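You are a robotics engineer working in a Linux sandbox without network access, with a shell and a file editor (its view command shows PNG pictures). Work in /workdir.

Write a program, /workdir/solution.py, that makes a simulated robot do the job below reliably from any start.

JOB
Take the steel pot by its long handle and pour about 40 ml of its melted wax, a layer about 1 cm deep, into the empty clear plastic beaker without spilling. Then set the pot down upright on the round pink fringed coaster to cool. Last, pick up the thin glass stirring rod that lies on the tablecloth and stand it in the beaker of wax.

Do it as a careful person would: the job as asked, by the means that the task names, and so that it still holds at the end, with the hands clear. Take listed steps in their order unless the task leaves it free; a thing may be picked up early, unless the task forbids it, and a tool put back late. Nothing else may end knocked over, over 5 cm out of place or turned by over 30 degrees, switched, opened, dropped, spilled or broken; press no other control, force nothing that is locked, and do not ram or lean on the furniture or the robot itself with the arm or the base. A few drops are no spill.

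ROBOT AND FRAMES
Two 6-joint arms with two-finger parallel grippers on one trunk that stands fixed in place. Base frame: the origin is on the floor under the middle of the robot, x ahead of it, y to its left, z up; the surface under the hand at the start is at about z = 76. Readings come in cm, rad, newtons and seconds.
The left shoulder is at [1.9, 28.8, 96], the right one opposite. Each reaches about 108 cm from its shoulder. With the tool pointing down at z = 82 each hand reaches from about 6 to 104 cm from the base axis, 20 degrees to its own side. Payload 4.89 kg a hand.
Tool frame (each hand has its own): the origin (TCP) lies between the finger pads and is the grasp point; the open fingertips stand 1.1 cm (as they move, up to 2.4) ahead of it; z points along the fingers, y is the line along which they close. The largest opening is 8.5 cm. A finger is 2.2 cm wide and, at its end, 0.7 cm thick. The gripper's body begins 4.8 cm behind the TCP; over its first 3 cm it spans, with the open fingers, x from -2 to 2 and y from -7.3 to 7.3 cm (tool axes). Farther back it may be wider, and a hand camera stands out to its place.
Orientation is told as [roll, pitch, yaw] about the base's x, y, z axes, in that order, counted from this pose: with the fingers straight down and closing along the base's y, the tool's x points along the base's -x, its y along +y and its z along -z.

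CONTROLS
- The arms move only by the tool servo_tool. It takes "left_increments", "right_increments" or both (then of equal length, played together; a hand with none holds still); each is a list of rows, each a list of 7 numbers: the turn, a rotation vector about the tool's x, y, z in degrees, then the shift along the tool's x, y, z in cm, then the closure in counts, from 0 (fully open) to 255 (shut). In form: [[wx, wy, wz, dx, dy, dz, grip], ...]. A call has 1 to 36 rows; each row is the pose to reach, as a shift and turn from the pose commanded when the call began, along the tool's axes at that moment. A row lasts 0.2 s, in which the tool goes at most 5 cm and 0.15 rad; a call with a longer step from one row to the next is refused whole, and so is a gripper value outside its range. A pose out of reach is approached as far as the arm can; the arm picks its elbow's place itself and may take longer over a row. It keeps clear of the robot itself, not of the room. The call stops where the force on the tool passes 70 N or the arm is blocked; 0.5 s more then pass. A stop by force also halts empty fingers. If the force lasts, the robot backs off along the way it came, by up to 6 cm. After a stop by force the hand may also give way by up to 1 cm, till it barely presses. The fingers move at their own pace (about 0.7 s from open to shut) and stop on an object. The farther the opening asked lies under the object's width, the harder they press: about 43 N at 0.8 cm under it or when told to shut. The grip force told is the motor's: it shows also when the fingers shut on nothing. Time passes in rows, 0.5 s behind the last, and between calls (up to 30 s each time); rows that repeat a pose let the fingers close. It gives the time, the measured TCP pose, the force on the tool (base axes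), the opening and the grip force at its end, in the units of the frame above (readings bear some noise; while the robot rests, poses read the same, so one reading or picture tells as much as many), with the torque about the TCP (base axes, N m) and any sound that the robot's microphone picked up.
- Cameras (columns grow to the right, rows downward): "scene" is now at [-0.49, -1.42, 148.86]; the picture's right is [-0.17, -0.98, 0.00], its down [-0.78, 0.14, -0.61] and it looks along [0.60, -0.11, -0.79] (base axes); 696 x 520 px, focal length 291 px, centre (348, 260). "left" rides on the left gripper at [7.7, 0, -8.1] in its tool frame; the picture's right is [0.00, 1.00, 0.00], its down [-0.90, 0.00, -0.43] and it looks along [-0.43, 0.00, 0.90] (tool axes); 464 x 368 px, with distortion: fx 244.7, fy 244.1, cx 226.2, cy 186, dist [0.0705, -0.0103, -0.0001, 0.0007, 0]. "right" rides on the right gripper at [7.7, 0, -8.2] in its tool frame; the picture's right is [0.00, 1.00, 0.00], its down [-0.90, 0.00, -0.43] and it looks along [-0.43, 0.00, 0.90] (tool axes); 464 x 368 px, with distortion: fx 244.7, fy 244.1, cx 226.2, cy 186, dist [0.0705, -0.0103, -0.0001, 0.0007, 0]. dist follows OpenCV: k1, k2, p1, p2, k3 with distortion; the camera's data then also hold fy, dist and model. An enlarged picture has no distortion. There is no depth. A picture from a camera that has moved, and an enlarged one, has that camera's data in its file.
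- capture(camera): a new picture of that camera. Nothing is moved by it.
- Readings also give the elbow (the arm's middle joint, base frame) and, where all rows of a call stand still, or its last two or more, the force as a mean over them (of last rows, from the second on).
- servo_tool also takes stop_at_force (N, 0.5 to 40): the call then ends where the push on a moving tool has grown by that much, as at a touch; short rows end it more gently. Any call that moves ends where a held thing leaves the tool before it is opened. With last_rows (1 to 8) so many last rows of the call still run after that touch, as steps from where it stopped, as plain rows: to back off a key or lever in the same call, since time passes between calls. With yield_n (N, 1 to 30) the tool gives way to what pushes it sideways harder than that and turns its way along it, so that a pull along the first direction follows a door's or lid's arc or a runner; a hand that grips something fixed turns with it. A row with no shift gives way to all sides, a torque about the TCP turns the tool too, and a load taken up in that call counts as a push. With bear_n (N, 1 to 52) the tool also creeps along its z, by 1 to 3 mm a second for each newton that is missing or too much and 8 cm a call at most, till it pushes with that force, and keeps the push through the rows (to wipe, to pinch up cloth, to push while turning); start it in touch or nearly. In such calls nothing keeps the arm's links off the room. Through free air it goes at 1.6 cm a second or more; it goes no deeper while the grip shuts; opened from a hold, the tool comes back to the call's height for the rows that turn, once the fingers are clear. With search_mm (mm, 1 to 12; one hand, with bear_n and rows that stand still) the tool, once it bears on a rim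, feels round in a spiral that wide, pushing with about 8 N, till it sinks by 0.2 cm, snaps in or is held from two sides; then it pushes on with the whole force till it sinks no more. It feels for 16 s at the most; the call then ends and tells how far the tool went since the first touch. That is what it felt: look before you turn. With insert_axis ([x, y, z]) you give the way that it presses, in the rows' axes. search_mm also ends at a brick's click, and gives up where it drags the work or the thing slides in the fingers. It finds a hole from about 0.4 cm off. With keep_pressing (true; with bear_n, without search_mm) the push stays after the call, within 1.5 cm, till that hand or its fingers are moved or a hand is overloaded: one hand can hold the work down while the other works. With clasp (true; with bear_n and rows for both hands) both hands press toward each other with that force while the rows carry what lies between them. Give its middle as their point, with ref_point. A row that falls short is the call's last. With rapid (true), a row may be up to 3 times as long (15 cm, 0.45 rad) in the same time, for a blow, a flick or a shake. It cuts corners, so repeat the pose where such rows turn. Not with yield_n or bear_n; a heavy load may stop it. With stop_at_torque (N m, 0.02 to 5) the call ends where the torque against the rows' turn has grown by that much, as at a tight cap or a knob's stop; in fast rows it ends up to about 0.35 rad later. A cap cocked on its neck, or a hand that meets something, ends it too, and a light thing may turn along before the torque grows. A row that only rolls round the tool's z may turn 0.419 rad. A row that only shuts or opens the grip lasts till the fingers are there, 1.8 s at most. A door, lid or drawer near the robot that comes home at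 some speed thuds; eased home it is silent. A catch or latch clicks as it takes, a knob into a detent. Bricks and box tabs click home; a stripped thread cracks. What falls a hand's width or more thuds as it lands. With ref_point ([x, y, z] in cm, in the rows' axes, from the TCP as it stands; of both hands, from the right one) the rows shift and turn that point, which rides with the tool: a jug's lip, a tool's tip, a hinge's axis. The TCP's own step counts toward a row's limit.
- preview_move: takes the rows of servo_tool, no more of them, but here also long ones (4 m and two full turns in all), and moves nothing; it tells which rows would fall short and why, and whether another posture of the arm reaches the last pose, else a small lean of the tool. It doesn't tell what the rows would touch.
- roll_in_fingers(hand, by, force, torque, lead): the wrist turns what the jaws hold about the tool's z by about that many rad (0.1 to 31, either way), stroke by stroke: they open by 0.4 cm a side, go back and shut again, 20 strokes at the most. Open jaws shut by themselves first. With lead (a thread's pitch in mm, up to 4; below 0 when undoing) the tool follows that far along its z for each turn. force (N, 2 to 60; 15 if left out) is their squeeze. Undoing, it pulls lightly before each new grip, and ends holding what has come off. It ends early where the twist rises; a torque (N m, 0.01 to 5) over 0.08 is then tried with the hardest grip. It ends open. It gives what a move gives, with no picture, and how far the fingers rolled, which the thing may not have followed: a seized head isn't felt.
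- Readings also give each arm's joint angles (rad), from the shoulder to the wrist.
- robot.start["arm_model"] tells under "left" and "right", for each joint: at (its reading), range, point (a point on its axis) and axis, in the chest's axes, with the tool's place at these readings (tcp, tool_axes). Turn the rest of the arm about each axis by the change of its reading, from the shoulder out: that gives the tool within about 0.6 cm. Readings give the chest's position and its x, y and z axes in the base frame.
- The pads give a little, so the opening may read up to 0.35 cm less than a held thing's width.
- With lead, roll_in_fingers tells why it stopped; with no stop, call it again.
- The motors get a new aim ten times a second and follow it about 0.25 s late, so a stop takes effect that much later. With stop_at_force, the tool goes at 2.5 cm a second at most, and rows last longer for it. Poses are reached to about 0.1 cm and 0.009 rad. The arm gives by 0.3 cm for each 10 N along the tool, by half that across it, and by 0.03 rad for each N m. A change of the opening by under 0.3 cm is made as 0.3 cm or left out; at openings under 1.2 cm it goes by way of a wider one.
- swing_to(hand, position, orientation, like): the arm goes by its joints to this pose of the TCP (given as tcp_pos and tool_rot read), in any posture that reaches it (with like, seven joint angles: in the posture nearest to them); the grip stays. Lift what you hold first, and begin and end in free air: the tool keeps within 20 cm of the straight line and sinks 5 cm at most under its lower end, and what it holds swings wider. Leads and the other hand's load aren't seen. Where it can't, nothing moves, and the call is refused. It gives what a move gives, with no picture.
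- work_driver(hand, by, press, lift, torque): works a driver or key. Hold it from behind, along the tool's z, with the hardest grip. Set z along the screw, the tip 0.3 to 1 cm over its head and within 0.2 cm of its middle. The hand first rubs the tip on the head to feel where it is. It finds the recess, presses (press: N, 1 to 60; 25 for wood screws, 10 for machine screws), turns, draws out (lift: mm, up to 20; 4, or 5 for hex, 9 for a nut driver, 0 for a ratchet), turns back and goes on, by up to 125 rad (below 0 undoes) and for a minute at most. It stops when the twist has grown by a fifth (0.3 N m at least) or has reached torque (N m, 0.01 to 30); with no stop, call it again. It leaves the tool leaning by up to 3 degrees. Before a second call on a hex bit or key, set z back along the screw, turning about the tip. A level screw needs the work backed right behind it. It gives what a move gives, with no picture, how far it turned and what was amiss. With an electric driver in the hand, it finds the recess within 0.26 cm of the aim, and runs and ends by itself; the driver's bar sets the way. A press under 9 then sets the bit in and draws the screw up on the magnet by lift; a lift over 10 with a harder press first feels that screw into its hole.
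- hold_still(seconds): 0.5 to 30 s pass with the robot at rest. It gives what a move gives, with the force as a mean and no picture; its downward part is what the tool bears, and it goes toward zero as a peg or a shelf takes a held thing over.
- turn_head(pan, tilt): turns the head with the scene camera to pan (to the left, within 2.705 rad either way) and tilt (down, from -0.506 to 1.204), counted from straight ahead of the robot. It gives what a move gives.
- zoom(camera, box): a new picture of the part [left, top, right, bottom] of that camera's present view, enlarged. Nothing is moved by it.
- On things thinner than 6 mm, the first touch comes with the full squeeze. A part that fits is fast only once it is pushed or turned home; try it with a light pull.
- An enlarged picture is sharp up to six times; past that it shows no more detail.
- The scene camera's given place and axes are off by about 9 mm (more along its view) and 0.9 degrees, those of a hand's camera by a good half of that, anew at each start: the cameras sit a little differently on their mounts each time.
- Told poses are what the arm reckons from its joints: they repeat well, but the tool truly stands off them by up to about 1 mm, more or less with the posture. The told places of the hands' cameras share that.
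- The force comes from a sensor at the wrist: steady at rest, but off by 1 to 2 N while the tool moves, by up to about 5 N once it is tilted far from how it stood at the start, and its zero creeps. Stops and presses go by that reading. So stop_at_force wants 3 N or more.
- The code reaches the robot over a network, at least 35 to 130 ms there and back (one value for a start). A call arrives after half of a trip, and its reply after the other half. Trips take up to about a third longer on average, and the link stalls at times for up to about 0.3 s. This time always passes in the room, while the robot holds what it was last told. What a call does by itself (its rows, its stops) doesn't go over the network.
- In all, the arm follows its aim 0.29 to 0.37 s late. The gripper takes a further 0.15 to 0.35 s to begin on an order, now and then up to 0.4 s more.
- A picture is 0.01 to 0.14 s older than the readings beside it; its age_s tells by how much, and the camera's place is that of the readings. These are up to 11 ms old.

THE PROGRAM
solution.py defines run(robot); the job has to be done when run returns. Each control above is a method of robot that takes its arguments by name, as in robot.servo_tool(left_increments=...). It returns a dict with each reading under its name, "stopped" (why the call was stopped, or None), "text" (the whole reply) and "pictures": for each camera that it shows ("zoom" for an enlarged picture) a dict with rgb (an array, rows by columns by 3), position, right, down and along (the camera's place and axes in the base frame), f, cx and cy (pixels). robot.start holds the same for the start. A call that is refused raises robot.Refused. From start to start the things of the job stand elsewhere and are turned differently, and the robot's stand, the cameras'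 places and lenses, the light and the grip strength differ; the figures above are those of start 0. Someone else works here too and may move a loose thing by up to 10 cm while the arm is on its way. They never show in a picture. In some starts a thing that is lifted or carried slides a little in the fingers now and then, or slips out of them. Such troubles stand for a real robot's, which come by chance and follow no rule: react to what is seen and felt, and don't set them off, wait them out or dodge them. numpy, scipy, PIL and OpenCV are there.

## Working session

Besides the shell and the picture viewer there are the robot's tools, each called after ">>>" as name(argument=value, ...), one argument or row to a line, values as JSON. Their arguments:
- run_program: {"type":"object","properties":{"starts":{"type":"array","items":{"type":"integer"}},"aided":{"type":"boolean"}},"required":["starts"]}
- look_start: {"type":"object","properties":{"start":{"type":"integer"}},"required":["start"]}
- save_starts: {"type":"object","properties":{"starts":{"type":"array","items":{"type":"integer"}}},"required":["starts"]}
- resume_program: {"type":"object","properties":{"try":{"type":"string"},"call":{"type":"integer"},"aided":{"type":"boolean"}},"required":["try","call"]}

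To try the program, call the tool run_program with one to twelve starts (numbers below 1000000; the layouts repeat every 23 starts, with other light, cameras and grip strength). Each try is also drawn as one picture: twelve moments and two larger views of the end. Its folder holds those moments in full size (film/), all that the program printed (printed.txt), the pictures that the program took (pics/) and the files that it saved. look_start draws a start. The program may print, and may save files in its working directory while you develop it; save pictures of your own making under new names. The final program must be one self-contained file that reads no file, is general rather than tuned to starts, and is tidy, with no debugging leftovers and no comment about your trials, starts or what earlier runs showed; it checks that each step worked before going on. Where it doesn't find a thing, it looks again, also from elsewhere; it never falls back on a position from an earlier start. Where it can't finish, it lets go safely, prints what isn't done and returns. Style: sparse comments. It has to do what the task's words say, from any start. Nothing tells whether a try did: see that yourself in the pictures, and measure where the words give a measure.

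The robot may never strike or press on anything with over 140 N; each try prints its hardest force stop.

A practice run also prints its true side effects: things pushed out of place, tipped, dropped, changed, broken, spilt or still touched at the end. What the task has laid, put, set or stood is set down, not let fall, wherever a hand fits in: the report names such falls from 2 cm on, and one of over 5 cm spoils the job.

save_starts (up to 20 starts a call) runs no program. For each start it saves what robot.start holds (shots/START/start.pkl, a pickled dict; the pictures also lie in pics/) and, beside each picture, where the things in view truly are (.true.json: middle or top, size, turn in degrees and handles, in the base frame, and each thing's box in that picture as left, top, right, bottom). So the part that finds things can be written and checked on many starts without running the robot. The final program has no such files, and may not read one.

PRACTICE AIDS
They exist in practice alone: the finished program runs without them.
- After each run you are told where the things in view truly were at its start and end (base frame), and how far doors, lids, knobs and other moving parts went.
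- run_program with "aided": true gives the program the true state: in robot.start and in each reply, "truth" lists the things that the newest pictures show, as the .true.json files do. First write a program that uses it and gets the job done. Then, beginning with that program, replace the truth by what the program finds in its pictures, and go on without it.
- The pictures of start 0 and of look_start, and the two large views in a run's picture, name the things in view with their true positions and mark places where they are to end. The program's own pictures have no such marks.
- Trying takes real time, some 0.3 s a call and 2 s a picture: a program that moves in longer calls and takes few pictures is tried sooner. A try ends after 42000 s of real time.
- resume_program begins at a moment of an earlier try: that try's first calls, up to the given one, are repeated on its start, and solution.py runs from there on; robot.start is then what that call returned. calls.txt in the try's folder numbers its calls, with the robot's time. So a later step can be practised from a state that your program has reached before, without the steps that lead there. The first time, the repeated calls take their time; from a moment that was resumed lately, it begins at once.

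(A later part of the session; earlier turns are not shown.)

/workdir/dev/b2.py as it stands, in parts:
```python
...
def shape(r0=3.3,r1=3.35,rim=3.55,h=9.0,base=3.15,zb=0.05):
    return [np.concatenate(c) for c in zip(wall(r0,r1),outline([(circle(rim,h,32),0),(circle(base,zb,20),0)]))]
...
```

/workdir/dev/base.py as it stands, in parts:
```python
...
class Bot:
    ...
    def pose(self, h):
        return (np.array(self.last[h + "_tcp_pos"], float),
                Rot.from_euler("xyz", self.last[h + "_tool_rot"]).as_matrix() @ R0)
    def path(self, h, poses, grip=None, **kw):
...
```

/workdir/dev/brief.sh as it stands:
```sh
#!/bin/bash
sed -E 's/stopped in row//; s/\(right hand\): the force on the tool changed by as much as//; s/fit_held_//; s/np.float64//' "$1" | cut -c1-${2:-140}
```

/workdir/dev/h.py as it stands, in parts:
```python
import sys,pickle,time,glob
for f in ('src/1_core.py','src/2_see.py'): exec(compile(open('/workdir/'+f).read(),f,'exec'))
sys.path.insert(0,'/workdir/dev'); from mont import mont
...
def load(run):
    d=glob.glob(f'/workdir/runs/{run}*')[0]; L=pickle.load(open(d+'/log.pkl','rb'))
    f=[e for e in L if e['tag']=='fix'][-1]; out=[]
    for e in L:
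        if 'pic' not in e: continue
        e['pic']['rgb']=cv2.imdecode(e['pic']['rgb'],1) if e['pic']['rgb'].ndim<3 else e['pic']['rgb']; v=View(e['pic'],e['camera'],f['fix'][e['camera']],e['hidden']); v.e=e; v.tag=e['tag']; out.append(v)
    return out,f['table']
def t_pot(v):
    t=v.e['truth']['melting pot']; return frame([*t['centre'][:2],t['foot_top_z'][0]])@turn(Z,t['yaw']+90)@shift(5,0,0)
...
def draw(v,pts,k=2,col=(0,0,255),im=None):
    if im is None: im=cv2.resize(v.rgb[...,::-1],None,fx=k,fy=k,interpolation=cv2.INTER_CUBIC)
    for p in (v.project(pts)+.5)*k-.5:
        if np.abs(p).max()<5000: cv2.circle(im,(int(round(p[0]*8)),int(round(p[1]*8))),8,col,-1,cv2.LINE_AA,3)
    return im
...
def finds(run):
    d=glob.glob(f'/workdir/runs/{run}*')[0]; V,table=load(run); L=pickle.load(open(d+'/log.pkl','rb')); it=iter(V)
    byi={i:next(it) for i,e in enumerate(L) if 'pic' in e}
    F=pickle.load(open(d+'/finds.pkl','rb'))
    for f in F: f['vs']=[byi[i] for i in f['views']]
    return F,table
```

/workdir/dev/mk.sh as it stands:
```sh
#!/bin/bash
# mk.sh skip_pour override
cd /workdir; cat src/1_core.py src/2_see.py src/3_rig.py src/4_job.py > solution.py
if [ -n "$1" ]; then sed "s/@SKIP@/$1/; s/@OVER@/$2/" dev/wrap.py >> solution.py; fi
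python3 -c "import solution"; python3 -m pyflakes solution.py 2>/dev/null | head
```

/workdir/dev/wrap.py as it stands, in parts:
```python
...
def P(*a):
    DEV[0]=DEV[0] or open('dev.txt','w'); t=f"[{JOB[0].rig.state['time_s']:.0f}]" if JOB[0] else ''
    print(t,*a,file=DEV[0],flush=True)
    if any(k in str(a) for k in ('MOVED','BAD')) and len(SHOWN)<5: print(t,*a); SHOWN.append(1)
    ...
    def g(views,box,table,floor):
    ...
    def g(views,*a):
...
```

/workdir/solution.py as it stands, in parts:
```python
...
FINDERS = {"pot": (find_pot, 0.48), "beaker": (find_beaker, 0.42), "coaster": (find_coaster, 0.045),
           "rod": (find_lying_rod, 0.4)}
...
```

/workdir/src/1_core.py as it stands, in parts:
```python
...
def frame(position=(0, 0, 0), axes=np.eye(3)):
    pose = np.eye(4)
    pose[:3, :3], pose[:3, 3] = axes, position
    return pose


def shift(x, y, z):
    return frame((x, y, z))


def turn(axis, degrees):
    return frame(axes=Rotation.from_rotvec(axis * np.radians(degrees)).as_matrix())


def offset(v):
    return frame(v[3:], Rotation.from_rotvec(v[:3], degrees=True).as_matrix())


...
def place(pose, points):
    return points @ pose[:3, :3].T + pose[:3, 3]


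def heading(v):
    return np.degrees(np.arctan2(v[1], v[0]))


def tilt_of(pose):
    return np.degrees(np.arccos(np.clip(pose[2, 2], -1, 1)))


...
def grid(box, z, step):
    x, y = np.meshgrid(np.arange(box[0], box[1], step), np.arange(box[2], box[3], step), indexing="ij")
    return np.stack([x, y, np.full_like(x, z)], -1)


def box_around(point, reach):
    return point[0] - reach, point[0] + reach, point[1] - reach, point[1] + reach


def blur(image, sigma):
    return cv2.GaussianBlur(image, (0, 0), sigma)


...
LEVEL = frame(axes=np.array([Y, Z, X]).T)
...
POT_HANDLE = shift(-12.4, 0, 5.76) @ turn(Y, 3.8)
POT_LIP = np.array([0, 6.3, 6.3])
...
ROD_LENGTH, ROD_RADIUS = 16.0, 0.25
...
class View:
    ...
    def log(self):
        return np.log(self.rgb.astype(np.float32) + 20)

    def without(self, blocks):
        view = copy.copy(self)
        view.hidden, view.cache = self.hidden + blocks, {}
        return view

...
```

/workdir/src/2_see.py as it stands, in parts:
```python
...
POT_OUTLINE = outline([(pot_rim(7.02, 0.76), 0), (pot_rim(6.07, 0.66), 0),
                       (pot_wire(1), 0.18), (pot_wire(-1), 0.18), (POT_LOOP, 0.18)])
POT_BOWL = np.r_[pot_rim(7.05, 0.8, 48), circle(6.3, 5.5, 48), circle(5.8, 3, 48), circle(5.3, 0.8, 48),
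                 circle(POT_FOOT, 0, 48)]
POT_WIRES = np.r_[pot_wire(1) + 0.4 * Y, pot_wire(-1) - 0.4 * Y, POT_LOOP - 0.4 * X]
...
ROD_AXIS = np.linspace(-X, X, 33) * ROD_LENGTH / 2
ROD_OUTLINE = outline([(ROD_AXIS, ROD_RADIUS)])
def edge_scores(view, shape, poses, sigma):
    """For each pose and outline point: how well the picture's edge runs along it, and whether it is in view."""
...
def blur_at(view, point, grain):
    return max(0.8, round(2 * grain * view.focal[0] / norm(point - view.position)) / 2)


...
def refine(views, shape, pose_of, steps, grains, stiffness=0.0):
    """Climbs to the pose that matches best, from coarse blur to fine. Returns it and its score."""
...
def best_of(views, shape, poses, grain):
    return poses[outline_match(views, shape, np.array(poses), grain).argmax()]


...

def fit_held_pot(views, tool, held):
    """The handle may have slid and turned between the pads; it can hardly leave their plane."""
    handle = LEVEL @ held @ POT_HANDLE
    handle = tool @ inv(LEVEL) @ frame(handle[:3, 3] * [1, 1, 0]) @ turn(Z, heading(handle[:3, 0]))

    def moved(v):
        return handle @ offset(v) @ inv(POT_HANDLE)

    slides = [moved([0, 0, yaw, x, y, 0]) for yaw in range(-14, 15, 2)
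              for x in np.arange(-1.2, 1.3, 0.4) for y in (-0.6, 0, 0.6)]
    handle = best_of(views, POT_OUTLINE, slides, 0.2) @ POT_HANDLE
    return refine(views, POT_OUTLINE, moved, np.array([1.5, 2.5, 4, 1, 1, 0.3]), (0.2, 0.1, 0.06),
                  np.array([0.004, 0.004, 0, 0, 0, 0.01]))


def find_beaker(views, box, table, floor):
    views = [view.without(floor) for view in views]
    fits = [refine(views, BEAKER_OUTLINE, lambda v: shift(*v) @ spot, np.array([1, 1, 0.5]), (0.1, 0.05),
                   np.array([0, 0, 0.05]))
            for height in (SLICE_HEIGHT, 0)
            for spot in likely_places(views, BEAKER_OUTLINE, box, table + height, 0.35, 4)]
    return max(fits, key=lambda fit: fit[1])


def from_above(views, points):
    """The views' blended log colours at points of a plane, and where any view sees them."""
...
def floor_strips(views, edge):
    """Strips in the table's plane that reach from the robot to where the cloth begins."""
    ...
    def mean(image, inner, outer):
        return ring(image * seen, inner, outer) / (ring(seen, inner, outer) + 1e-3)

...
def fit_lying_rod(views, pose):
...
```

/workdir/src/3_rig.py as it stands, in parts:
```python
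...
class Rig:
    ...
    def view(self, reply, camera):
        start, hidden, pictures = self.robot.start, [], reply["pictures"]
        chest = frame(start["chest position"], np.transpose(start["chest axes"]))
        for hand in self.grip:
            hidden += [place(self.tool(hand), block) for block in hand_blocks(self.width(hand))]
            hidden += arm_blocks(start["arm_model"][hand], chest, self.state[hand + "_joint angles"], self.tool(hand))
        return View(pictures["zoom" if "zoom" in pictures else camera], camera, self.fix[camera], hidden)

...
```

```bash
cd /workdir && python3 - <<'EOF'
p='src/2_see.py'; s=open(p).read()
a=s.index('def fit_held_pot('); b=s.index('def find_beaker(')
s=s[:a]+'''def fit_held_pot(views, tool, held):
    """The handle may have slid and turned between the pads; it can hardly leave their plane."""
    def fit(start, grains):
        return refine(views, POT_OUTLINE, lambda v: start @ offset(v) @ inv(POT_HANDLE),
                      np.array([1.5, 2.5, 4, 1, 1, 0.3]), grains, np.array([0.004, 0.004, 0, 0, 0, 0.01]))

    handle = LEVEL @ held @ POT_HANDLE
    handle = tool @ inv(LEVEL) @ frame(handle[:3, 3] * [1, 1, 0]) @ turn(Z, heading(handle[:3, 0]))
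    slides = [handle @ offset([0, 0, yaw, x, y, 0]) @ inv(POT_HANDLE) for yaw in range(-14, 15, 2)
              for x in np.arange(-1.2, 1.3, 0.4) for y in (-0.6, 0, 0.6)]
    stayed = fit(handle, (0.1, 0.06))
    slid = fit(best_of(views, POT_OUTLINE, slides, 0.2) @ POT_HANDLE, (0.2, 0.1, 0.06))
    return slid if slid[1] > stayed[1] + 0.02 else stayed


'''+s[b:]
open(p,'w').write(s)
EOF
cat > /tmp/t1.py <<'EOF'
exec(open('/workdir/dev/h.py').read())
import os
from multiprocessing import Pool
def one(run):
    F,table=finds(run)
    F=[f for f in F if f['kind']=='fit_held_pot']
    held=None; eo=[];en=[];to=[];tn=[]
    for f in F:
        tool=f['args'][0]; t=f['true']
        if f['tag']=='take_pot' or held is None: held=f['args'][1]
        p,s=fit_held_pot(f['vs'],tool,held)
        if s>0.36 and norm(place(p,POT_LIP)-place(tool@held,POT_LIP))>(0.4 if f['tag']=='pour' else 0): held=inv(tool)@p
        c=lambda pose:norm(place(pose,np.array([-5,0,3.25]))-t['centre'])
        eo.append(c(f['pose'])); en.append(c(p)); to.append(abs(tilt_of(f['pose'])-t['tilt'])); tn.append(abs(tilt_of(p)-t['tilt']))
    return run,len(F),np.round([np.mean(eo),max(eo),max(to)],2),np.round([np.mean(en),max(en),max(tn)],2)
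runs=[os.path.basename(d) for d in sorted(glob.glob('/workdir/runs/0[23]*')) if os.path.basename(d)[:3] in ('025','026','031','034') and os.path.exists(d+'/finds.pkl')]
with Pool(min(4,os.cpu_count())) as P:
    for r in P.imap(one,runs): print(*r)
EOF
nproc; python3 /tmp/t1.py
```

```text
2
025_start16 17 [0.17 0.25 1.58] [0.16 0.29 1.16]
025_start5 21 [0.13 0.25 1.29] [0.13 0.29 1.34]
026_start23 20 [0.14 0.3  1.88] [0.14 0.38 1.92]
026_start24 18 [0.16 0.28 1.17] [0.15 0.28 1.15]
026_start25 20 [0.14 0.24 2.11] [0.13 0.2  2.26]
026_start26 19 [0.18 0.41 1.61] [0.18 0.36 1.44]
026_start34 20 [0.15 0.37 1.69] [0.13 0.2  1.58]
026_start36 23 [0.27 0.53 2.15] [0.25 0.37 1.96]
026_start41 17 [0.19 0.3  0.88] [0.19 0.3  0.61]
026_start42 20 [0.15 0.25 0.89] [0.13 0.23 0.97]
031_start34 7 [0.14 0.21 0.75] [0.13 0.19 0.83]
031_start42 5 [0.15 0.26 1.15] [0.16 0.26 1.01]
034_start101 21 [0.11 0.2  1.89] [0.09 0.16 1.61]
034_start118 20 [0.27 0.73 1.91] [0.17 0.42 1.89]
```

```bash
cd /workdir && ls shots | head -30 | tr '\n' ' '; python3 - <<'EOF'
import pickle,glob
import numpy as np
fs=sorted(glob.glob('/workdir/shots/*/start.pkl'))
a=pickle.load(open(fs[0],'rb')); b=pickle.load(open(fs[5],'rb'))
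print(list(a.keys())); print(a['arm_model']==b['arm_model'])
open('/tmp/shim.py','w').write('''

ARM=%r
_run2=run
def run(robot):
    class Proxy:
        def __getattr__(self,n): return getattr(robot,n)
    p=Proxy(); st=dict(robot.hold_still(seconds=0.5)); st.setdefault('arm_model',ARM); st['pictures']={}
    for c in ('left','right','scene'): st['pictures'][c]=robot.capture(camera=c)['pictures'][c]
    p.start=st
    FINDERS['coaster']=(FINDERS['coaster'][0],-1)
    _run2(p)
''' % (a['arm_model'],))
EOF
dev/mk.sh 2 0; cat /tmp/shim.py >> solution.py; python3 -c "import solution"; grep -n -A22 "^def calibrate" src/1_core.py | head -60
```

```text
0 1 10 11 12 13 14 15 16 17 18 19 2 20 21 22 23 24 25 3 4 5 6 7 8 9 ['stopped', 'text', 'time_s', 'left_tcp_pos', 'left_tool_rot', 'left_wrist_force', 'left_ft_torque', 'left_grip_width', 'left_grasp_force', 'left_joint angles', 'left_elbow', 'right_tcp_pos', 'right_tool_rot', 'right_wrist_force', 'right_ft_torque', 'right_grip_width', 'right_grasp_force', 'right_joint angles', 'right_elbow', 'chest position', 'chest axes', 'head pan, tilt', 'pictures', 'arm_model']
False
257:def calibrate(views, box, table):
258-    """The mount corrections and the table's height that make all views of the cloth agree."""
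259-    cameras = sorted({view.camera for view in views})
260-    x = np.r_[np.zeros(6 * len(cameras)), table]
261-
262-    def fixes(x):
263-        return dict(zip(cameras, x[:-1].reshape(-1, 6)))
264-
265-    def gaps(x):
266-        for view in views:
267-            view.correct(fixes(x)[view.camera])
268-        return np.concatenate([(b.project(a.on_plane(pa, x[-1])) - pb).ravel() * 250 / b.focal[0]
269-                               for a, b, pa, pb in links])
270-
271-    for step, reach, scales in ((0.25, 5.0, (5, 1)), (0.15, 0.9, (0.3,))):
272-        points = grid(box, x[-1], step)
273-        links = [(a, b, *cloth_matches(a, b, points, step, reach)) for i, a in enumerate(views) for b in views[i + 1:]
274-                 if b.camera != "scene" or a.camera != "scene"]
275-        links = [link for link in links if len(link[2]) >= 4]
276-        if {view.camera for link in links for view in link[:2]} != set(cameras):
277-            return None
278-        for scale in scales:
279-            x = least_squares(lambda x: np.r_[gaps(x), 0.3 * x[:-1]], x, loss="cauchy", f_scale=scale, max_nfev=25).x
```

>>> resume_program(
  try="032_start101",
  call=247,
  aided=true,
)

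```text
start 101: the program ran to its end; ended at 602 s after 296 calls; force stops 0; side effects: none; picture: runs/035_start101/film.png
truly, at the start (base frame, cm): melting pot middle [78.2, 12.4, 86.4], turned -109.0 degrees; plastic beaker middle [76.8, -5.5, 81.6], turned -132.0 degrees; fringed coaster middle [57.3, -1.4, 76.2], turned 87.0 degrees; glass stirring rod middle [43.0, -23.0, 76.2], turned -90.0 degrees; wax beaker top [76.8, -5.5, 77.5], turned -132.0 degrees; power strip switch middle [61.9, 26.2, 79.0], turned to 12.0 degrees (shut -12.0, open 12.0); hot plate plug middle [70.0, 26.3, 79.0], turned -90.0 degrees; empty tealight tin middle [77.5, 30.6, 86.8], turned -93.0 degrees; power strip middle [66.3, 26.3, 77.4], turned -90.0 degrees; empty tealight tin middle [80.1, 29.5, 87.2], turned -80.0 degrees; hot plate cord middle [63.8, 20.7, 74.9]; empty tealight tin middle [75.0, 34.6, 85.5], turned -90.0 degrees; empty tealight tin middle [74.9, 37.8, 87.0], turned -107.0 degrees; empty tealight tin middle [82.9, 31.5, 87.8], turned -76.0 degrees; empty tealight tin middle [78.6, 35.2, 86.0], turned 172.0 degrees; heat dial middle [78.6, 4.9, 78.2], turned to 0.0 degrees (shut 0.0, open 180.0)
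truly, at the end (base frame, cm): melting pot middle [53.0, 0.0, 79.6], turned -104.0 degrees; plastic beaker middle [76.8, -5.5, 81.6], turned -132.0 degrees; fringed coaster middle [57.3, -1.4, 76.2], turned 87.0 degrees; glass stirring rod middle [34.8, -32.6, 76.2], turned -91.0 degrees; wax beaker top [76.8, -5.5, 77.5], turned -132.0 degrees; empty tealight tin middle [74.9, 37.8, 87.0], turned -107.0 degrees; empty tealight tin middle [75.0, 34.6, 85.5], turned -90.0 degrees; power strip switch middle [61.9, 26.2, 79.0], turned to 12.0 degrees (shut -12.0, open 12.0); empty tealight tin middle [77.5, 30.6, 86.8], turned -93.0 degrees; empty tealight tin middle [78.6, 35.2, 86.0], turned 172.0 degrees; empty tealight tin middle [80.1, 29.5, 87.2], turned -80.0 degrees; empty tealight tin middle [80.9, 38.1, 85.9], turned -103.0 degrees; empty tealight tin middle [82.1, 36.7, 87.3], turned -89.0 degrees; hot plate plug middle [70.0, 26.3, 79.0], turned -90.0 degrees; power strip middle [66.3, 26.3, 77.4], turned -90.0 degrees
truly, parts that move: power strip switch turns from -12 (shut) to 12 (open) degrees: 12 at the start, 12 to 12 on the way, 12 at the end; heat dial turns from 0 (shut) to 180 (open) degrees: 0 at the start, 0 to 0 on the way, 0 at the end
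[350]  find rod 0.383 err [28.9, 13.9, -0.1] 45.2 BAD 
[374]  find rod 0.387 err [33.4, 18.4, -0.1] 47.0 BAD 
[387]  find rod 0.402 err [18.0, 31.4, -0.1] -18.3 BAD 
[391]  find rod 0.392 err [33.3, 18.0, -0.1] 44.7 BAD 
[418]  find rod 0.398 err [8.0, 40.8, -0.1] -11.3 BAD 
Not done: stand the rod in the beaker, see that the pot is still on the coaster. Stopped because the rod could not be gripped.
depth 0.0 tilt 0
```

>>> resume_program(
  try="032_start101",
  call=221,
  aided=true,
)

```text
start 101: the program ran to its end; ended at 442 s after 118 calls; force stops 0; side effects: none; picture: runs/036_start101/film.png
truly, at the start (base frame, cm): melting pot middle [78.2, 12.4, 86.4], turned -109.0 degrees; plastic beaker middle [76.8, -5.5, 81.6], turned -132.0 degrees; fringed coaster middle [57.3, -1.4, 76.2], turned 87.0 degrees; glass stirring rod middle [43.0, -23.0, 76.2], turned -90.0 degrees; wax beaker top [76.8, -5.5, 77.5], turned -132.0 degrees; power strip switch middle [61.9, 26.2, 79.0], turned to 12.0 degrees (shut -12.0, open 12.0); hot plate plug middle [70.0, 26.3, 79.0], turned -90.0 degrees; empty tealight tin middle [77.5, 30.6, 86.8], turned -93.0 degrees; power strip middle [66.3, 26.3, 77.4], turned -90.0 degrees; empty tealight tin middle [80.1, 29.5, 87.2], turned -80.0 degrees; hot plate cord middle [63.8, 20.7, 74.9]; empty tealight tin middle [75.0, 34.6, 85.5], turned -90.0 degrees; empty tealight tin middle [74.9, 37.8, 87.0], turned -107.0 degrees; empty tealight tin middle [82.9, 31.5, 87.8], turned -76.0 degrees; empty tealight tin middle [78.6, 35.2, 86.0], turned 172.0 degrees; heat dial middle [78.6, 4.9, 78.2], turned to 0.0 degrees (shut 0.0, open 180.0)
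truly, at the end (base frame, cm): melting pot middle [53.0, 0.0, 79.6], turned -104.0 degrees; plastic beaker middle [76.8, -5.5, 81.6], turned -132.0 degrees; fringed coaster middle [57.3, -1.4, 76.2], turned 87.0 degrees; glass stirring rod middle [78.1, -4.4, 84.2], turned 146.0 degrees; wax beaker top [76.8, -5.5, 77.5], turned -132.0 degrees; empty tealight tin middle [74.9, 37.8, 87.0], turned -107.0 degrees; empty tealight tin middle [75.0, 34.6, 85.5], turned -90.0 degrees; power strip switch middle [61.9, 26.2, 79.0], turned to 12.0 degrees (shut -12.0, open 12.0); empty tealight tin middle [77.5, 30.6, 86.8], turned -93.0 degrees; empty tealight tin middle [78.6, 35.2, 86.0], turned 172.0 degrees; empty tealight tin middle [80.1, 29.5, 87.2], turned -80.0 degrees; empty tealight tin middle [80.9, 38.1, 85.9], turned -103.0 degrees; empty tealight tin middle [82.1, 36.7, 87.3], turned -89.0 degrees; hot plate plug middle [70.0, 26.3, 79.0], turned -90.0 degrees; power strip middle [66.3, 26.3, 77.4], turned -90.0 degrees
truly, parts that move: power strip switch turns from -12 (shut) to 12 (open) degrees: 12 at the start, 12 to 12 on the way, 12 at the end; heat dial turns from 0 (shut) to 180 (open) degrees: 0 at the start, 0 to 0 on the way, 0 at the end
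depth 0.0 tilt 0
```

```bash
cd /workdir && dev/brief.sh runs/035_start101/dev.txt 130 | head -70; sed -n '/^def find_coaster/,/^def yellow_on/p' src/2_see.py
```

```text
[297] get_ready
[332] cal ({'left': [0.08, 0.08, -0.41, 0.52, 0.03, -0.43], 'right': [0.26, 0.17, 0.13, 0.1, -0.16, -0.79], 'scene': [1.07, 0.9, -
[350] edge [32.45, -27.13, 75.94] 1.0 0.8299999833106995
[350]  find pot 0.855 err [-0.1, 0.1, -0.0] 0.1 
[350]  find coaster 0.030 err [24.7, -43.4, -0.1] 0.0 (under pot) 
[350]   fit rod 0.38 [28.9, 13.9, -0.1] 45.2
[350]  find rod 0.383 err [28.9, 13.9, -0.1] 45.2 BAD 
[350] search
[361]   fit rod 0.13 [77.4, 44.3, -0.1] 18.9
[361]  find rod 0.130 err [77.4, 44.3, -0.1] 18.9 (under pot) 
[365]   fit rod 0.28 [31.5, 16.3, -0.1] 47.6
[365]  find rod 0.276 err [31.5, 16.3, -0.1] 47.6 (under pot) 
[370]   fit rod 0.37 [17.8, 31.5, -0.1] -16.2
[370]  find rod 0.368 err [17.8, 31.5, -0.1] -16.2 (under pot) 
[374]   fit rod 0.41 [33.4, 18.4, -0.1] 47.0
[374]  find rod 0.387 err [33.4, 18.4, -0.1] 47.0 BAD 
[378]   fit rod 0.42 [70.3, 49.1, -0.1] 59.4
[378]  find rod 0.223 err [70.3, 49.1, -0.1] 59.4 (under pot) 
[382]   fit rod 0.35 [30.9, 15.8, -0.1] 46.8
[382]  find rod 0.353 err [30.9, 15.8, -0.1] 46.8 (under pot) 
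[387]   fit rod 0.40 [18.0, 31.4, -0.1] -18.3
[387]  find rod 0.402 err [18.0, 31.4, -0.1] -18.3 BAD 
[391]   fit rod 0.47 [33.3, 18.0, -0.1] 44.7
[391]  find rod 0.392 err [33.3, 18.0, -0.1] 44.7 BAD 
[391] search
[396]  find beaker 0.318 err [0.2, 25.2, 0.0] 0.0 (under pot) 
[400]  find beaker 0.498 err [0.1, -0.0, 0.0] 0.0 
[404]  find beaker 0.376 err [-18.3, 8.2, -1.2] 0.0 (under pot) 
[407]  find beaker 0.199 err [-46.1, -3.0, -1.3] 0.0 (under pot) 
[407] pour_wax
[407] pour_wax -> True
[407] set_pot_on_coaster
[407] set_pot_on_coaster -> True
[412]  find beaker 0.520 err [0.0, 0.0, 0.0] 0.0 
[412] take_rod
[418]   fit rod 0.28 [19.5, 30.9, -0.1] -15.6
[418]   fit rod 0.43 [8.0, 40.8, -0.1] -11.3
[418]  find rod 0.398 err [8.0, 40.8, -0.1] -11.3 BAD 
[418] make_room
[422]   fit rod 0.68 [17.7, 31.5, -0.1] -18.0
[424]   fit rod 0.37 [17.3, 31.6, -0.1] -16.1
[424]   fit rod 0.41 [8.1, 40.9, -0.1] -12.5
[424]  find rod 0.395 err [8.1, 40.9, -0.1] -12.5 BAD 
[424] make_room
[428]   fit rod 0.69 [17.7, 31.5, -0.1] -17.5
[429]   fit rod 0.35 [17.9, 31.4, -0.1] -15.9
[429]   fit rod 0.41 [8.0, 40.9, -0.1] -12.1
[429]  find rod 0.382 err [8.0, 40.9, -0.1] -12.1 BAD 
[429] make_room
[434]   fit rod 0.69 [17.7, 31.5, -0.1] -18.0
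[434] draw_rod_to_edge
[437]   fit rod 0.15 [17.4, 31.6, -0.1] -16.0
[437]   fit rod 0.42 [8.0, 40.9, -0.1] -12.2
[437]  find rod 0.357 err [8.0, 40.9, -0.1] -12.2 BAD 
[437] make_room
[441]   fit rod 0.45 [17.1, 31.7, -0.1] -15.9
[444]   fit rod 0.33 [17.7, 31.5, -0.1] -17.7
[444]   fit rod 0.43 [8.0, 40.9, -0.1] -12.0
[444]  find rod 0.350 err [8.0, 40.9, -0.1] -12.0 BAD 
[444] make_room
[448]   fit rod 0.70 [17.7, 31.5, -0.1] -18.0
[450]   fit rod 0.43 [17.2, 31.6, -0.1] -16.0
[450] draw_rod_to_edge
[453]   fit rod 0.14 [17.7, 31.5, -0.1] -15.5
[453]   fit rod 0.43 [8.0, 40.9, -0.1] -12.0
[453]  find rod 0.395 err [8.0, 40.9, -0.1] -12.0 BAD 
[453] make_room
[458]   fit rod 0.53 [17.4, 31.6, -0.1] -17.1
[461]   fit rod 0.33 [17.6, 31.5, -0.1] -16.3
[461]   fit rod 0.42 [8.0, 40.9, -0.1] -12.0
def find_coaster(views, box, table, floor):
    """Pink dots inside a straw-coloured ring."""
    step = 0.2
    points = grid(np.array(box) + [-7, 7, -7, 7], table + COASTER_HEIGHT, step)
    colours, seen = from_above([view.without(floor) for view in views], points)
    red, green, blue = np.moveaxis(colours, -1, 0)
    pink, straw = (red + blue) / 2 - green, (red + green) / 2 - blue
    radii = norm(grid((-7.2, 7.3, -7.2, 7.3), 0, step), axis=-1)

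    def ring(image, inner, outer):
        kernel = ((radii >= inner) & (radii < outer)).astype(np.float32)
        return cv2.filter2D(image, -1, kernel / kernel.sum(), borderType=cv2.BORDER_CONSTANT)

    def mean(image, inner, outer):
        return ring(image * seen, inner, outer) / (ring(seen, inner, outer) + 1e-3)

    fringe = mean(straw, 4.6, 5.4)
    score = np.minimum.reduce([mean(pink, 0, 4.2) - mean(pink, 4.6, 5.4), 0.8 * (fringe - mean(straw, 3.4, 4.2)),
                               0.8 * (fringe - mean(straw, 6, 7))])
    score *= np.clip(np.minimum(ring(seen, 0, 4.2), ring(seen, 4.6, 7)) / 0.5, 0, 1) ** 2
    margin = round(7 / step)
    score, points = score[margin:-margin, margin:-margin], points[margin:-margin, margin:-margin]
    best = np.unravel_index(score.argmax(), score.shape)
    return frame(points[best]), score[best]


def find_lying_rod(views, box, table, floor):
    """A faint dark ridge with like cloth on both sides, as long as the rod and no longer."""
    step, middle = 0.125, np.array([box[0] + box[1], box[2] + box[3], 2 * (table + ROD_RADIUS)]) / 2
    reach = np.hypot(box[1] - box[0], box[3] - box[2]) / 2 + 10
    square = grid(box_around((0, 0), reach), 0, step)
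    colours, seen = from_above([view.without(floor) for view in views], middle + square)
    grey = blur(colours.mean(2), 1.2)
    inside = (np.abs(square[..., :2]) < [box[1] - middle[0] + 8, box[3] - middle[1] + 8]).all(-1)
    cloth = np.percentile(grey[(seen > 0) & inside], 75) if (seen * inside).any() else 0
    usable = cv2.erode(seen * (grey > cloth - 1.0), np.ones((11, 11))) * inside
    plain = usable * (cv2.morphologyEx(grey, cv2.MORPH_GRADIENT, np.ones((5, 5))) < 0.07)
    layers = np.dstack([grey, usable, plain]).astype(np.float32)
    length, best = round(ROD_LENGTH / step), (np.eye(4), -1.0)
    for yaw in np.arange(-90, 90, 2):
        spin = cv2.getRotationMatrix2D((reach / step, reach / step), -float(yaw), 1)
        grey, usable, plain = cv2.split(cv2.blur(cv2.warpAffine(layers, spin, layers.shape[:2]), (1, 7)))
        ridge = np.clip(np.minimum(np.roll(grey, 4, 1), np.roll(grey, -4, 1)) - grey, -0.03, 0.08) * usable / 0.08
        score = 1.4 * cv2.blur(ridge, (1, length)) - 0.56 * cv2.blur(ridge, (1, round(1.4 * length)))
        score *= np.clip(cv2.blur(plain, (33, length)) / 0.45, 0, 1)
        bright = cv2.dilate(grey, np.ones((25, 3)))
        unlike = (np.roll(bright, 9, 1) - np.roll(bright, -9, 1)) * np.roll(usable, 9, 1) * np.roll(usable, -9, 1)
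        score *= np.clip(1.5 - np.abs(cv2.blur(unlike, (1, length))) / 0.14, 0, 1)
        score /= np.maximum(cv2.blur(usable, (1, length)), 0.6)
        at = np.unravel_index(score.argmax(), score.shape)
        if score[at] > best[1]:
            best = frame(middle) @ turn(Z, yaw) @ frame(square[at]), score[at]
    pose, match = fit_lying_rod(views, best[0])
    return pose, min(match, 0.8 * best[1])


def fit_lying_rod(views, pose):
    def aligned(pose):
        return refine(views, ROD_OUTLINE, lambda v: pose @ shift(0, v[0], 0) @ turn(Z, v[1]), np.array([0.7, 6]),
                      (0.1, 0.05), 0.02)

    for _ in range(2):
        pose = centred_on_rod(views, aligned(pose)[0])
    return aligned(pose)


def centred_on_rod(views, pose):
    """Slides the pose along the rod to where it covers most of the rod's two edges."""
    along = np.arange(-15, 15, 0.1)
    shape = outline([(along[:, None] * X, ROD_RADIUS)])
    total, seen = np.sum([edge_scores(view, shape, pose, blur_at(view, pose[:3, 3], 0.05)) for view in views], 0)
    gain = (total - 0.25 * seen).reshape(2, -1).sum(0) / np.maximum(seen.reshape(2, -1).sum(0), 2)
    cover = np.convolve(gain, np.ones(round(ROD_LENGTH / 0.1)), "same")
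    cover[np.abs(along) > 7] = -np.inf
    return pose @ shift(along[cover > cover.max() - 0.5].mean(), 0, 0)


def fit_held_rod(views, tool, held):
    """The rod may have slid and swung between the pads."""
    def moved(v):
        return tool @ shift(0, v[2], v[1]) @ turn(Y, v[0]) @ held

    swings = [moved([angle, z, 0]) for angle in np.arange(-30, 30.1, 0.75) for z in np.arange(-1.4, 1.5, 0.2)]
    held = inv(tool) @ best_of(views, ROD_OUTLINE, swings, 0.08)
    return refine(views, ROD_OUTLINE, moved, np.array([5, 1, 1]), (0.08, 0.05), 0.05)


def find_standing_rod(views, beaker):
    """The rod leans from the beaker's floor over its rim, to any side."""
    def leaning(v):
        tip = beaker @ turn(Z, v[0]) @ shift(-2.9, v[2], BEAKER_FLOOR + ROD_RADIUS)
        return tip @ turn(Y, v[1] - 90) @ shift(ROD_LENGTH / 2, 0, 0)

    options = np.array([(side, lean, aside) for side in range(0, 360, 3) for lean in (31, 33, 35)
                        for aside in (-0.5, 0, 0.5)])
    start = options[outline_match(views, ROD_OUTLINE, np.array([leaning(v) for v in options]), 0.1).argmax()]
    return refine(views, ROD_OUTLINE, lambda v: leaning(start + v), np.array([10, 5, 1]), (0.1, 0.05), 0.02)


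def yellow_on_walls(view, beaker):
```

```bash
cd /workdir && dev/brief.sh runs/036_start101/dev.txt 130 | head -60
```

```text
[270] get_ready
[305] cal ({'left': [0.1, 0.12, -0.37, 0.47, 0.09, -0.49], 'right': [0.27, 0.18, 0.15, 0.06, -0.14, -0.87], 'scene': [1.04, 0.92, 
[322] edge [32.45, -27.13, 75.98] 1.0 0.8299999833106995
[322]  find pot 0.853 err [-0.1, 0.0, 0.1] 0.1 
[322]  find coaster 0.029 err [24.7, -43.6, -0.0] 0.0 (under pot) 
[322]   fit rod 0.62 [0.1, -0.0, -0.0] 0.5
[322]  find rod 0.472 err [0.1, -0.0, -0.0] 0.5 
[322] search
[333]  find beaker 0.259 err [-6.1, 23.9, -0.0] 0.0 (under pot) 
[336]  find beaker 0.472 err [0.0, -0.0, 0.1] 0.0 
[341]  find beaker 0.355 err [-18.3, 8.3, -1.2] 0.0 (under pot) 
[344]  find beaker 0.204 err [-46.3, -12.2, -1.1] 0.0 (under pot) 
[344] pour_wax
[344] pour_wax -> True
[344] set_pot_on_coaster
[344] set_pot_on_coaster -> True
[349]  find beaker 0.505 err [0.1, -0.0, 0.0] 0.0 
[349] take_rod
[352]   fit rod 0.57 [0.1, -0.0, -0.0] 0.3
[352] draw_rod_to_edge
[355]   fit rod 0.59 [0.1, 0.0, -0.0] 0.5
[357]   fit rod 0.53 [0.1, 0.0, -0.0] 0.4
[363]   ! right  10  miss [0.05, -0.04, 0.77] 0.2 at [41.42, -32.62, 78.45] F [-0.2, 0.1, 1.0]
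[364]   grip 255 w 0.43 gf 38.1 tcp [41.41, -32.61, 78.48] F [-0.6, 0.4, 2.9]
[374]   ! right  8   miss [-0.03, -0.05, 0.04] 0.2 at [34.91, -24.17, 78.57] F [-0.2, 0.1, 0.8]
[374] let_go_of_rod
[376]   grip 177 w 2.59 gf 0.1 tcp [34.9, -24.17, 78.57] F [-0.6, -0.1, 0.5]
[381]   fit rod 0.73 [0.1, -0.0, -0.0] -0.2
[381] grip_rod_end
[383]   fit rod 0.74 [0.1, -0.0, -0.0] -0.1
[392]   grip 255 w 0.41 gf 36.9 tcp [29.92, -24.31, 76.03] F [-0.3, -0.2, 0.9]
[396] bring_rod_to_beaker
[408]   rod 0.74 err [-0.1, 0.1, 0.1] tilt 17.9/18 change [-0.0, -4.0, 0.0] [-0.01, 0.11, -0.14] w 0.41
[408]  find beaker 0.546 err [-0.0, 0.1, 0.0] 0.0 
[411]   rod 0.72 err [-0.1, 0.1, 0.1] tilt 21.8/22 change [-0.0, -0.2, 0.0] [-0.0, -0.02, -0.01] w 0.41
[411]  find beaker 0.538 err [-0.0, 0.0, 0.1] 0.0 
[413] bring_rod_to_beaker -> True
[413] lower_rod
[416]   rod 0.53 err [-0.0, 0.1, 0.0] tilt 22.1/22 change [0.0, 0.0, -0.0] [0.0, -0.04, 0.01] w 0.41
[425] let_go_of_rod
[426]   grip 177 w 2.59 gf 0.2 tcp [79.81, -3.02, 89.51] F [0.7, 0.7, 1.1]
[428] stand_back
[436] rod_in_beaker
[436]  find beaker 0.503 err [0.1, -0.0, 0.0] 0.0 
[436]   find_standing_rod 0.48 err [-0.1, 0.1, 0.1] tilt 35.0/34 w 2.59
[436] rod_in_beaker -> True
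[436] pot_on_coaster
[436] pot_on_coaster -> True
[436] finish
[442] stand_back
[442] wall 357 cpu 23 {'melting pot': ([53.0, 0.0, 79.6], -104.0, 0), 'plastic beaker': ([76.8, -5.5, 81.6], -132.0, 0), 'fringed 
```

```bash
cd /workdir && cat > /tmp/t2.py <<'EOF'
exec(open('/workdir/dev/h.py').read())
F,table=finds('035_start101')
R=[f for f in F if f['kind']=='rod']
fits=[f for f in F if f['kind']=='rodfit' and f['score']>0.6]
ims=[]
for f in (R[4],fits[0]):
    for v in f['vs']:
        im=cv2.resize(v.rgb[...,::-1],None,fx=1,fy=1)
        im=draw(v,place(f['pose'],ROD_AXIS[::4]),1,im=im); im=draw(v,place(f['true']@shift(0,1,0),ROD_AXIS[::4]),1,(0,255,0),im=im)
        ims.append(cv2.resize(im,(696,520)))
cv2.imwrite('/tmp/a.png',np.vstack([np.hstack(ims[:2]),np.hstack(ims[2:])]))
EOF
python3 /tmp/t2.py; sed -n '/^class View/,/^def cloth_matches/p' src/1_core.py
```

```text
class View:
    """A picture and its camera. `fix` corrects the camera's seat on its mount."""

    def __init__(self, picture, camera, fix, hidden=()):
        self.camera, self.rgb = camera, np.ascontiguousarray(picture["rgb"])
        u, _, vt = np.linalg.svd(np.array([picture["right"], picture["down"], picture["along"]], float).T)
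        self.told = frame(picture["position"], u @ vt)
        self.focal = np.array([picture["f"], picture.get("fy", picture["f"])], float)
        self.centre = np.array([picture["cx"], picture["cy"]], float) - 0.5
        self.lens = np.array(picture.get("dist", np.zeros(5)), float)
        self.size = np.array(self.rgb.shape[1::-1])
        self.hidden, self.cache = list(hidden), {}
        self.correct(fix)

    def correct(self, fix):
        pose = self.told @ offset(fix)
        self.position, self.axes = pose[:3, 3], pose[:3, :3]

    def distort(self, n):
        k1, k2, p1, p2 = self.lens[:4]
        x, y = n[..., 0], n[..., 1]
        r2 = np.minimum(x * x + y * y, 3.0)
        s = 1 + k1 * r2 + k2 * r2 * r2
        return np.stack([x * s + 2 * p1 * x * y + p2 * (r2 + 2 * x * x),
                         y * s + 2 * p2 * x * y + p1 * (r2 + 2 * y * y)], -1)

    def project(self, points):
        q = (points - self.position) @ self.axes
        n = q[..., :2] / np.maximum(q[..., 2:], 0.05)
        return (self.distort(n) if self.lens.any() else n) * self.focal + self.centre

    def on_plane(self, pixels, z):
        seen = (pixels - self.centre) / self.focal
        n = seen.copy()
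        for _ in range(6):
            n += seen - self.distort(n)
        rays = np.concatenate([n, np.ones_like(n[..., :1])], -1) @ self.axes.T
        return self.position + rays * (z - self.position[2]) / rays[..., 2:]

    def at(self, image, pixels):
        maps = np.clip(pixels, -99, 9999).astype(np.float32).reshape(-1, pixels.shape[-2], 2)
        values = cv2.remap(image, maps, None, cv2.INTER_LINEAR)
        return values.reshape(pixels.shape[:-1] + image.shape[2:])

    def sample(self, image, points):
        return self.at(image, self.project(points))

    def log(self):
        return np.log(self.rgb.astype(np.float32) + 20)

    def without(self, blocks):
        view = copy.copy(self)
        view.hidden, view.cache = self.hidden + blocks, {}
        return view

    def free(self):
        """1 where neither an arm nor the pot hides the view."""
        mask = np.ones(self.rgb.shape[:2], np.float32)
        for points in self.hidden:
            if ((points - self.position) @ self.axes[:, 2]).min() > 0.5:
                hull = cv2.convexHull(np.clip(self.project(points), -20000, 20000).astype(np.int32))
                cv2.fillConvexPoly(mask, hull, 0)
        return mask

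    def edges(self, sigma):
        """The edges' doubled direction, at a strength that saturates, and the free mask."""
        if sigma not in self.cache:
            smooth = blur(self.log(), sigma)
            gx, gy = (cv2.Sobel(smooth, -1, i, 1 - i) * sigma / 8 for i in (1, 0))
            a, b, power = (blur(g.mean(2), 0.5 * sigma) for g in (gx * gx - gy * gy, 2 * gx * gy, gx * gx + gy * gy))
            strength, free = np.sqrt(power + 1e-9), self.free()
            weight = free / (strength * (strength + 0.005))
            self.cache[sigma] = np.dstack([a * weight, b * weight, free]).astype(np.float32)
        return self.cache[sigma]


def hand_blocks(width):
    """Corner points of blocks that cover the fingers at this opening, the wrist and the camera, in the tool frame."""
    def block(half, corners):
        return np.array([(x, y, z) for x in (-half, half) for y, z in corners])

    face, tip = width / 2, 2.45 - 1.2 * (width / 8.5) ** 3
    pad = block(1.25, [(face - 0.15, tip), (face + 0.9, tip), (face + 2.2, tip - 4.2), (face - 0.15, tip - 4.2)])
    link = block(2.0, [(face + 0.3, tip - 4), (face + 2.7, tip - 4), (max(6.3, face + 3.1), -6), (1, -6)])
    wrist = np.r_[circle(4.2, -7, 12), circle(4.2, -29, 12)]
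    camera = np.r_[circle(2.4, -7, 8), circle(2.4, -12, 8)] + 8 * X
    return [points * [1, side, 1] for points in (pad, link) for side in (1, -1)] + [wrist, camera]


def arm_blocks(model, chest, angles, tool):
    """Corner points of blocks that cover the forearm and the wrist's joints."""
    pose, joints = chest, []
    for point, axis, angle in zip(np.array(model["point"]), np.array(model["axis"]), np.subtract(angles, model["at"])):
        joints.append(place(pose, point))
        pose = pose @ frame(point) @ turn(axis, np.degrees(angle)) @ frame(-point)
    joints = joints[3:6] + [place(tool, -24 * Z)]
    ball = np.r_[circle(5.8, 0, 10), circle(4.2, 4.2, 8), circle(4.2, -4.2, 8), [5.8 * Z, -5.8 * Z]]
    return [np.r_[start + ball, end + ball] for start, end in zip(joints, joints[1:])]


def cloth_matches(a, b, points, step, reach):
```

View /tmp/a.png

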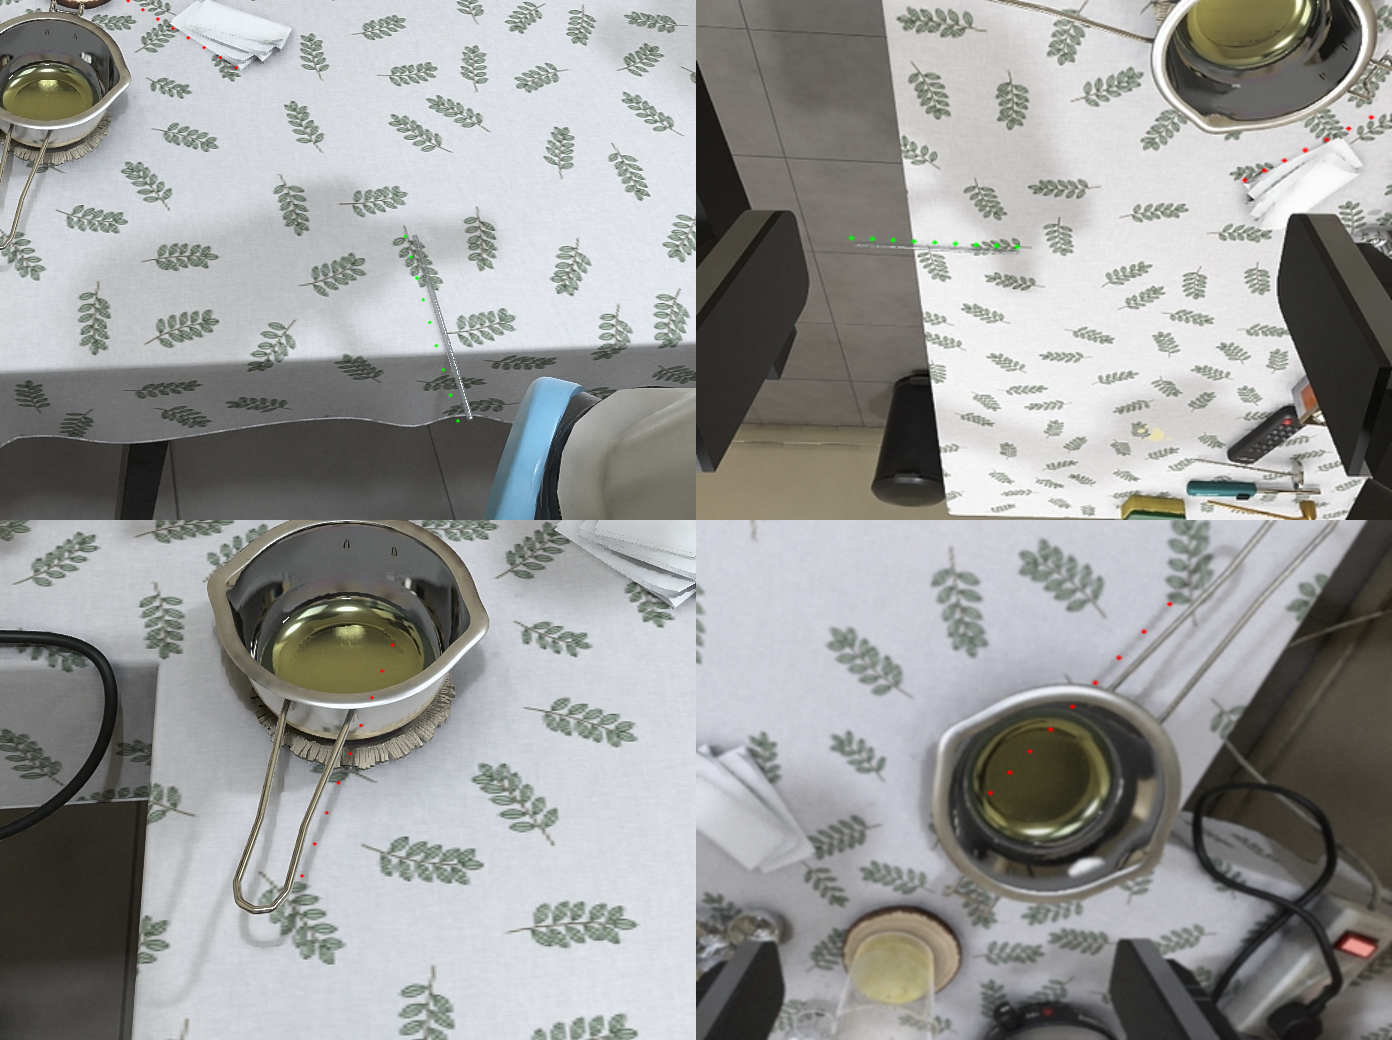

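```bash
cd /workdir; cat > /tmp/t3.py <<'EOF'
exec(open('/workdir/dev/h.py').read())
import os
from multiprocessing import Pool
def cands(views, box, table, floor, K=5):
    step, middle = 0.125, np.array([box[0] + box[1], box[2] + box[3], 2 * (table + ROD_RADIUS)]) / 2
    reach = np.hypot(box[1] - box[0], box[3] - box[2]) / 2 + 10
    square = grid(box_around((0, 0), reach), 0, step)
    colours, seen = from_above([view.without(floor) for view in views], middle + square)
    grey = blur(colours.mean(2), 1.2)
    inside = (np.abs(square[..., :2]) < [box[1] - middle[0] + 8, box[3] - middle[1] + 8]).all(-1)
    cloth = np.percentile(grey[(seen > 0) & inside], 75) if (seen * inside).any() else 0
    usable = cv2.erode(seen * (grey > cloth - 1.0), np.ones((11, 11))) * inside
    plain = usable * (cv2.morphologyEx(grey, cv2.MORPH_GRADIENT, np.ones((5, 5))) < 0.07)
    layers = np.dstack([grey, usable, plain]).astype(np.float32)
    length, found = round(ROD_LENGTH / step), []
    for yaw in np.arange(-90, 90, 2):
        spin = cv2.getRotationMatrix2D((reach / step, reach / step), -float(yaw), 1)
        grey, usable, plain = cv2.split(cv2.blur(cv2.warpAffine(layers, spin, layers.shape[:2]), (1, 7)))
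        ridge = np.clip(np.minimum(np.roll(grey, 4, 1), np.roll(grey, -4, 1)) - grey, -0.03, 0.08) * usable / 0.08
        score = 1.4 * cv2.blur(ridge, (1, length)) - 0.56 * cv2.blur(ridge, (1, round(1.4 * length)))
        score *= np.clip(cv2.blur(plain, (33, length)) / 0.45, 0, 1)
        bright = cv2.dilate(grey, np.ones((25, 3)))
        unlike = (np.roll(bright, 9, 1) - np.roll(bright, -9, 1)) * np.roll(usable, 9, 1) * np.roll(usable, -9, 1)
        score *= np.clip(1.5 - np.abs(cv2.blur(unlike, (1, length))) / 0.14, 0, 1)
        score /= np.maximum(cv2.blur(usable, (1, length)), 0.6)
        at = np.unravel_index(score.argmax(), score.shape)
        found.append((score[at], frame(middle) @ turn(Z, yaw) @ frame(square[at])))
    found.sort(key=lambda c:-c[0]); out=[]
    for s,p in found:
        if all(norm(p[:3,3]-q[:3,3])>4 for _,q in out): out.append((s,p))
    return out[:K]
def parts(views,pose):
    S=[];N=[]
    for v in views:
        s,n=edge_scores(v,ROD_OUTLINE,pose,blur_at(v,pose[:3,3],0.05)); S.append(s.reshape(2,-1)); N.append(n.reshape(2,-1))
    return np.array(S),np.array(N)
def one(run):
    try:
        F,table=finds(run)
        L=pickle.load(open(f'/workdir/runs/{run}/log.pkl','rb')); edge=[e for e in L if e['tag']=='edge'][-1]['edge']
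    except Exception as e: return []
    V,_=load(run); sc=[v for v in V if v.camera=='scene' and v.tag=='get_ready'][-4:]+[v for v in V if v.camera=='right' and v.tag=='get_ready'][-1:]
    floor=floor_strips(sc,edge); res=[]; n=0
    for f in F:
        if f['kind'] not in('rod','rodfit') or f['true'] is None: continue
        if f['kind']=='rodfit':
            if f['tag'] not in ('take_rod',) or any(g['kind']=='rod' and g['views']==f['views'] for g in F): continue
            n+=1
            if n>3: continue
            pot=f['vs'][0].e['truth'].get('melting pot'); P=t_pot(f['vs'][0])
            vs=[v.without([place(P,p) for p in (POT_BOWL,POT_WIRES)]) for v in f['vs']]; box=box_around(f['guess'][:3,3],11.5)
        else:
            vs=[]
            for v,h in zip(f['vs'],f['hidden']):
                v=v.without([]); v.hidden=list(h); vs.append(v)
            box=f['box']
        C=[]
        for s,p in cands(vs,box,table,floor):
            p,m=fit_lying_rod(vs,p); d=inv(f['true'])@p
            ok=abs(d[1,3])<0.6 and abs(d[0,3])<3 and abs(d[1,0])<0.1
            C.append(dict(ridge=s,match=m,ok=ok,pose=p,parts=parts(vs,p),err=d[:2,3]))
        res.append(dict(run=run,tag=f['tag'],kind=f['kind'],cams=[v.camera for v in vs],box=box,true=f['true'],C=C,edge=edge))
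        if len(res)>13: break
    return res
runs=[os.path.basename(d) for d in sorted(glob.glob('/workdir/runs/0[23]*')) if os.path.exists(d+'/finds.pkl')]
print(len(runs))
with Pool(2) as P: R=sum(P.map(one,runs,1),[])
pickle.dump(R,open('/tmp/rodc.pkl','wb')); print(len(R))
EOF
time timeout 570 python3 /tmp/t3.py
```

```text
36
194
real	4m4.763s
user	7m4.244s
sys	0m11.156s
```

```bash
cd /workdir && cat > /tmp/t4.py <<'EOF'
exec(open('/workdir/dev/h.py').read())
R=pickle.load(open('/tmp/rodc.pkl','rb'))
def feats(c):
    S,N=c['parts']  # views,2,33
    vis=(N.mean(1)>0.5).any(0).mean()
    prof=S.sum((0,1))/np.maximum(N.sum((0,1)),1)
    thirds=[S[:,:,i:i+11].sum()/max(N[:,:,i:i+11].sum(),11) for i in (0,11,22)]
    sides=[S[:,i].sum()/max(N[:,i].sum(),23) for i in (0,1)]
    pv=[S[i].sum()/max(N[i].sum(),1) if N[i].mean()>0.5 else np.nan for i in range(len(S))]
    return vis,min(thirds),min(sides),np.nanmin(pv) if not np.isnan(pv).all() else 0
import matplotlib; matplotlib.use('Agg'); import matplotlib.pyplot as plt
fig,ax=plt.subplots(2,3,figsize=(15,10)); ax=ax.ravel()
miss=0
for r in R:
    b=r['box']; t=r['true'][:3,3]; inb=b[0]<t[0]<b[1] and b[2]<t[1]<b[3]
    over=place(inv(r['edge']),t)[0]<6
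    if inb and not any(c['ok'] for c in r['C']): print('MISS',r['run'],r['tag'],r['cams'][-2:],t,over,[(round(c['ridge'],2),round(c['match'],2),c['err']) for c in r['C'][:2]])
    for c in r['C']:
        v,th,si,pv=feats(c); col=('b' if over else 'g') if c['ok'] else 'r'
        if c['ok'] and not inb: continue
        for a,(x,y) in zip(ax,[(c['ridge'],c['match']),(v,c['match']),(th,c['match']),(si,c['match']),(pv,c['match']),(th,c['ridge'])]): a.plot(x,y,col+'.',ms=5)
for a,t in zip(ax,['ridge/match','vis/match','third/match','side/match','perview/match','third/ridge']): a.set_title(t); a.grid()
plt.tight_layout(); plt.savefig('/tmp/a.png',dpi=80)
EOF
python3 /tmp/t4.py
```

```text
Traceback (most recent call last):
  File "/tmp/t4.py", line 11, in <module>
    import matplotlib; matplotlib.use('Agg'); import matplotlib.pyplot as plt
    ^^^^^^^^^^^^^^^^^
ModuleNotFoundError: No module named 'matplotlib'
```

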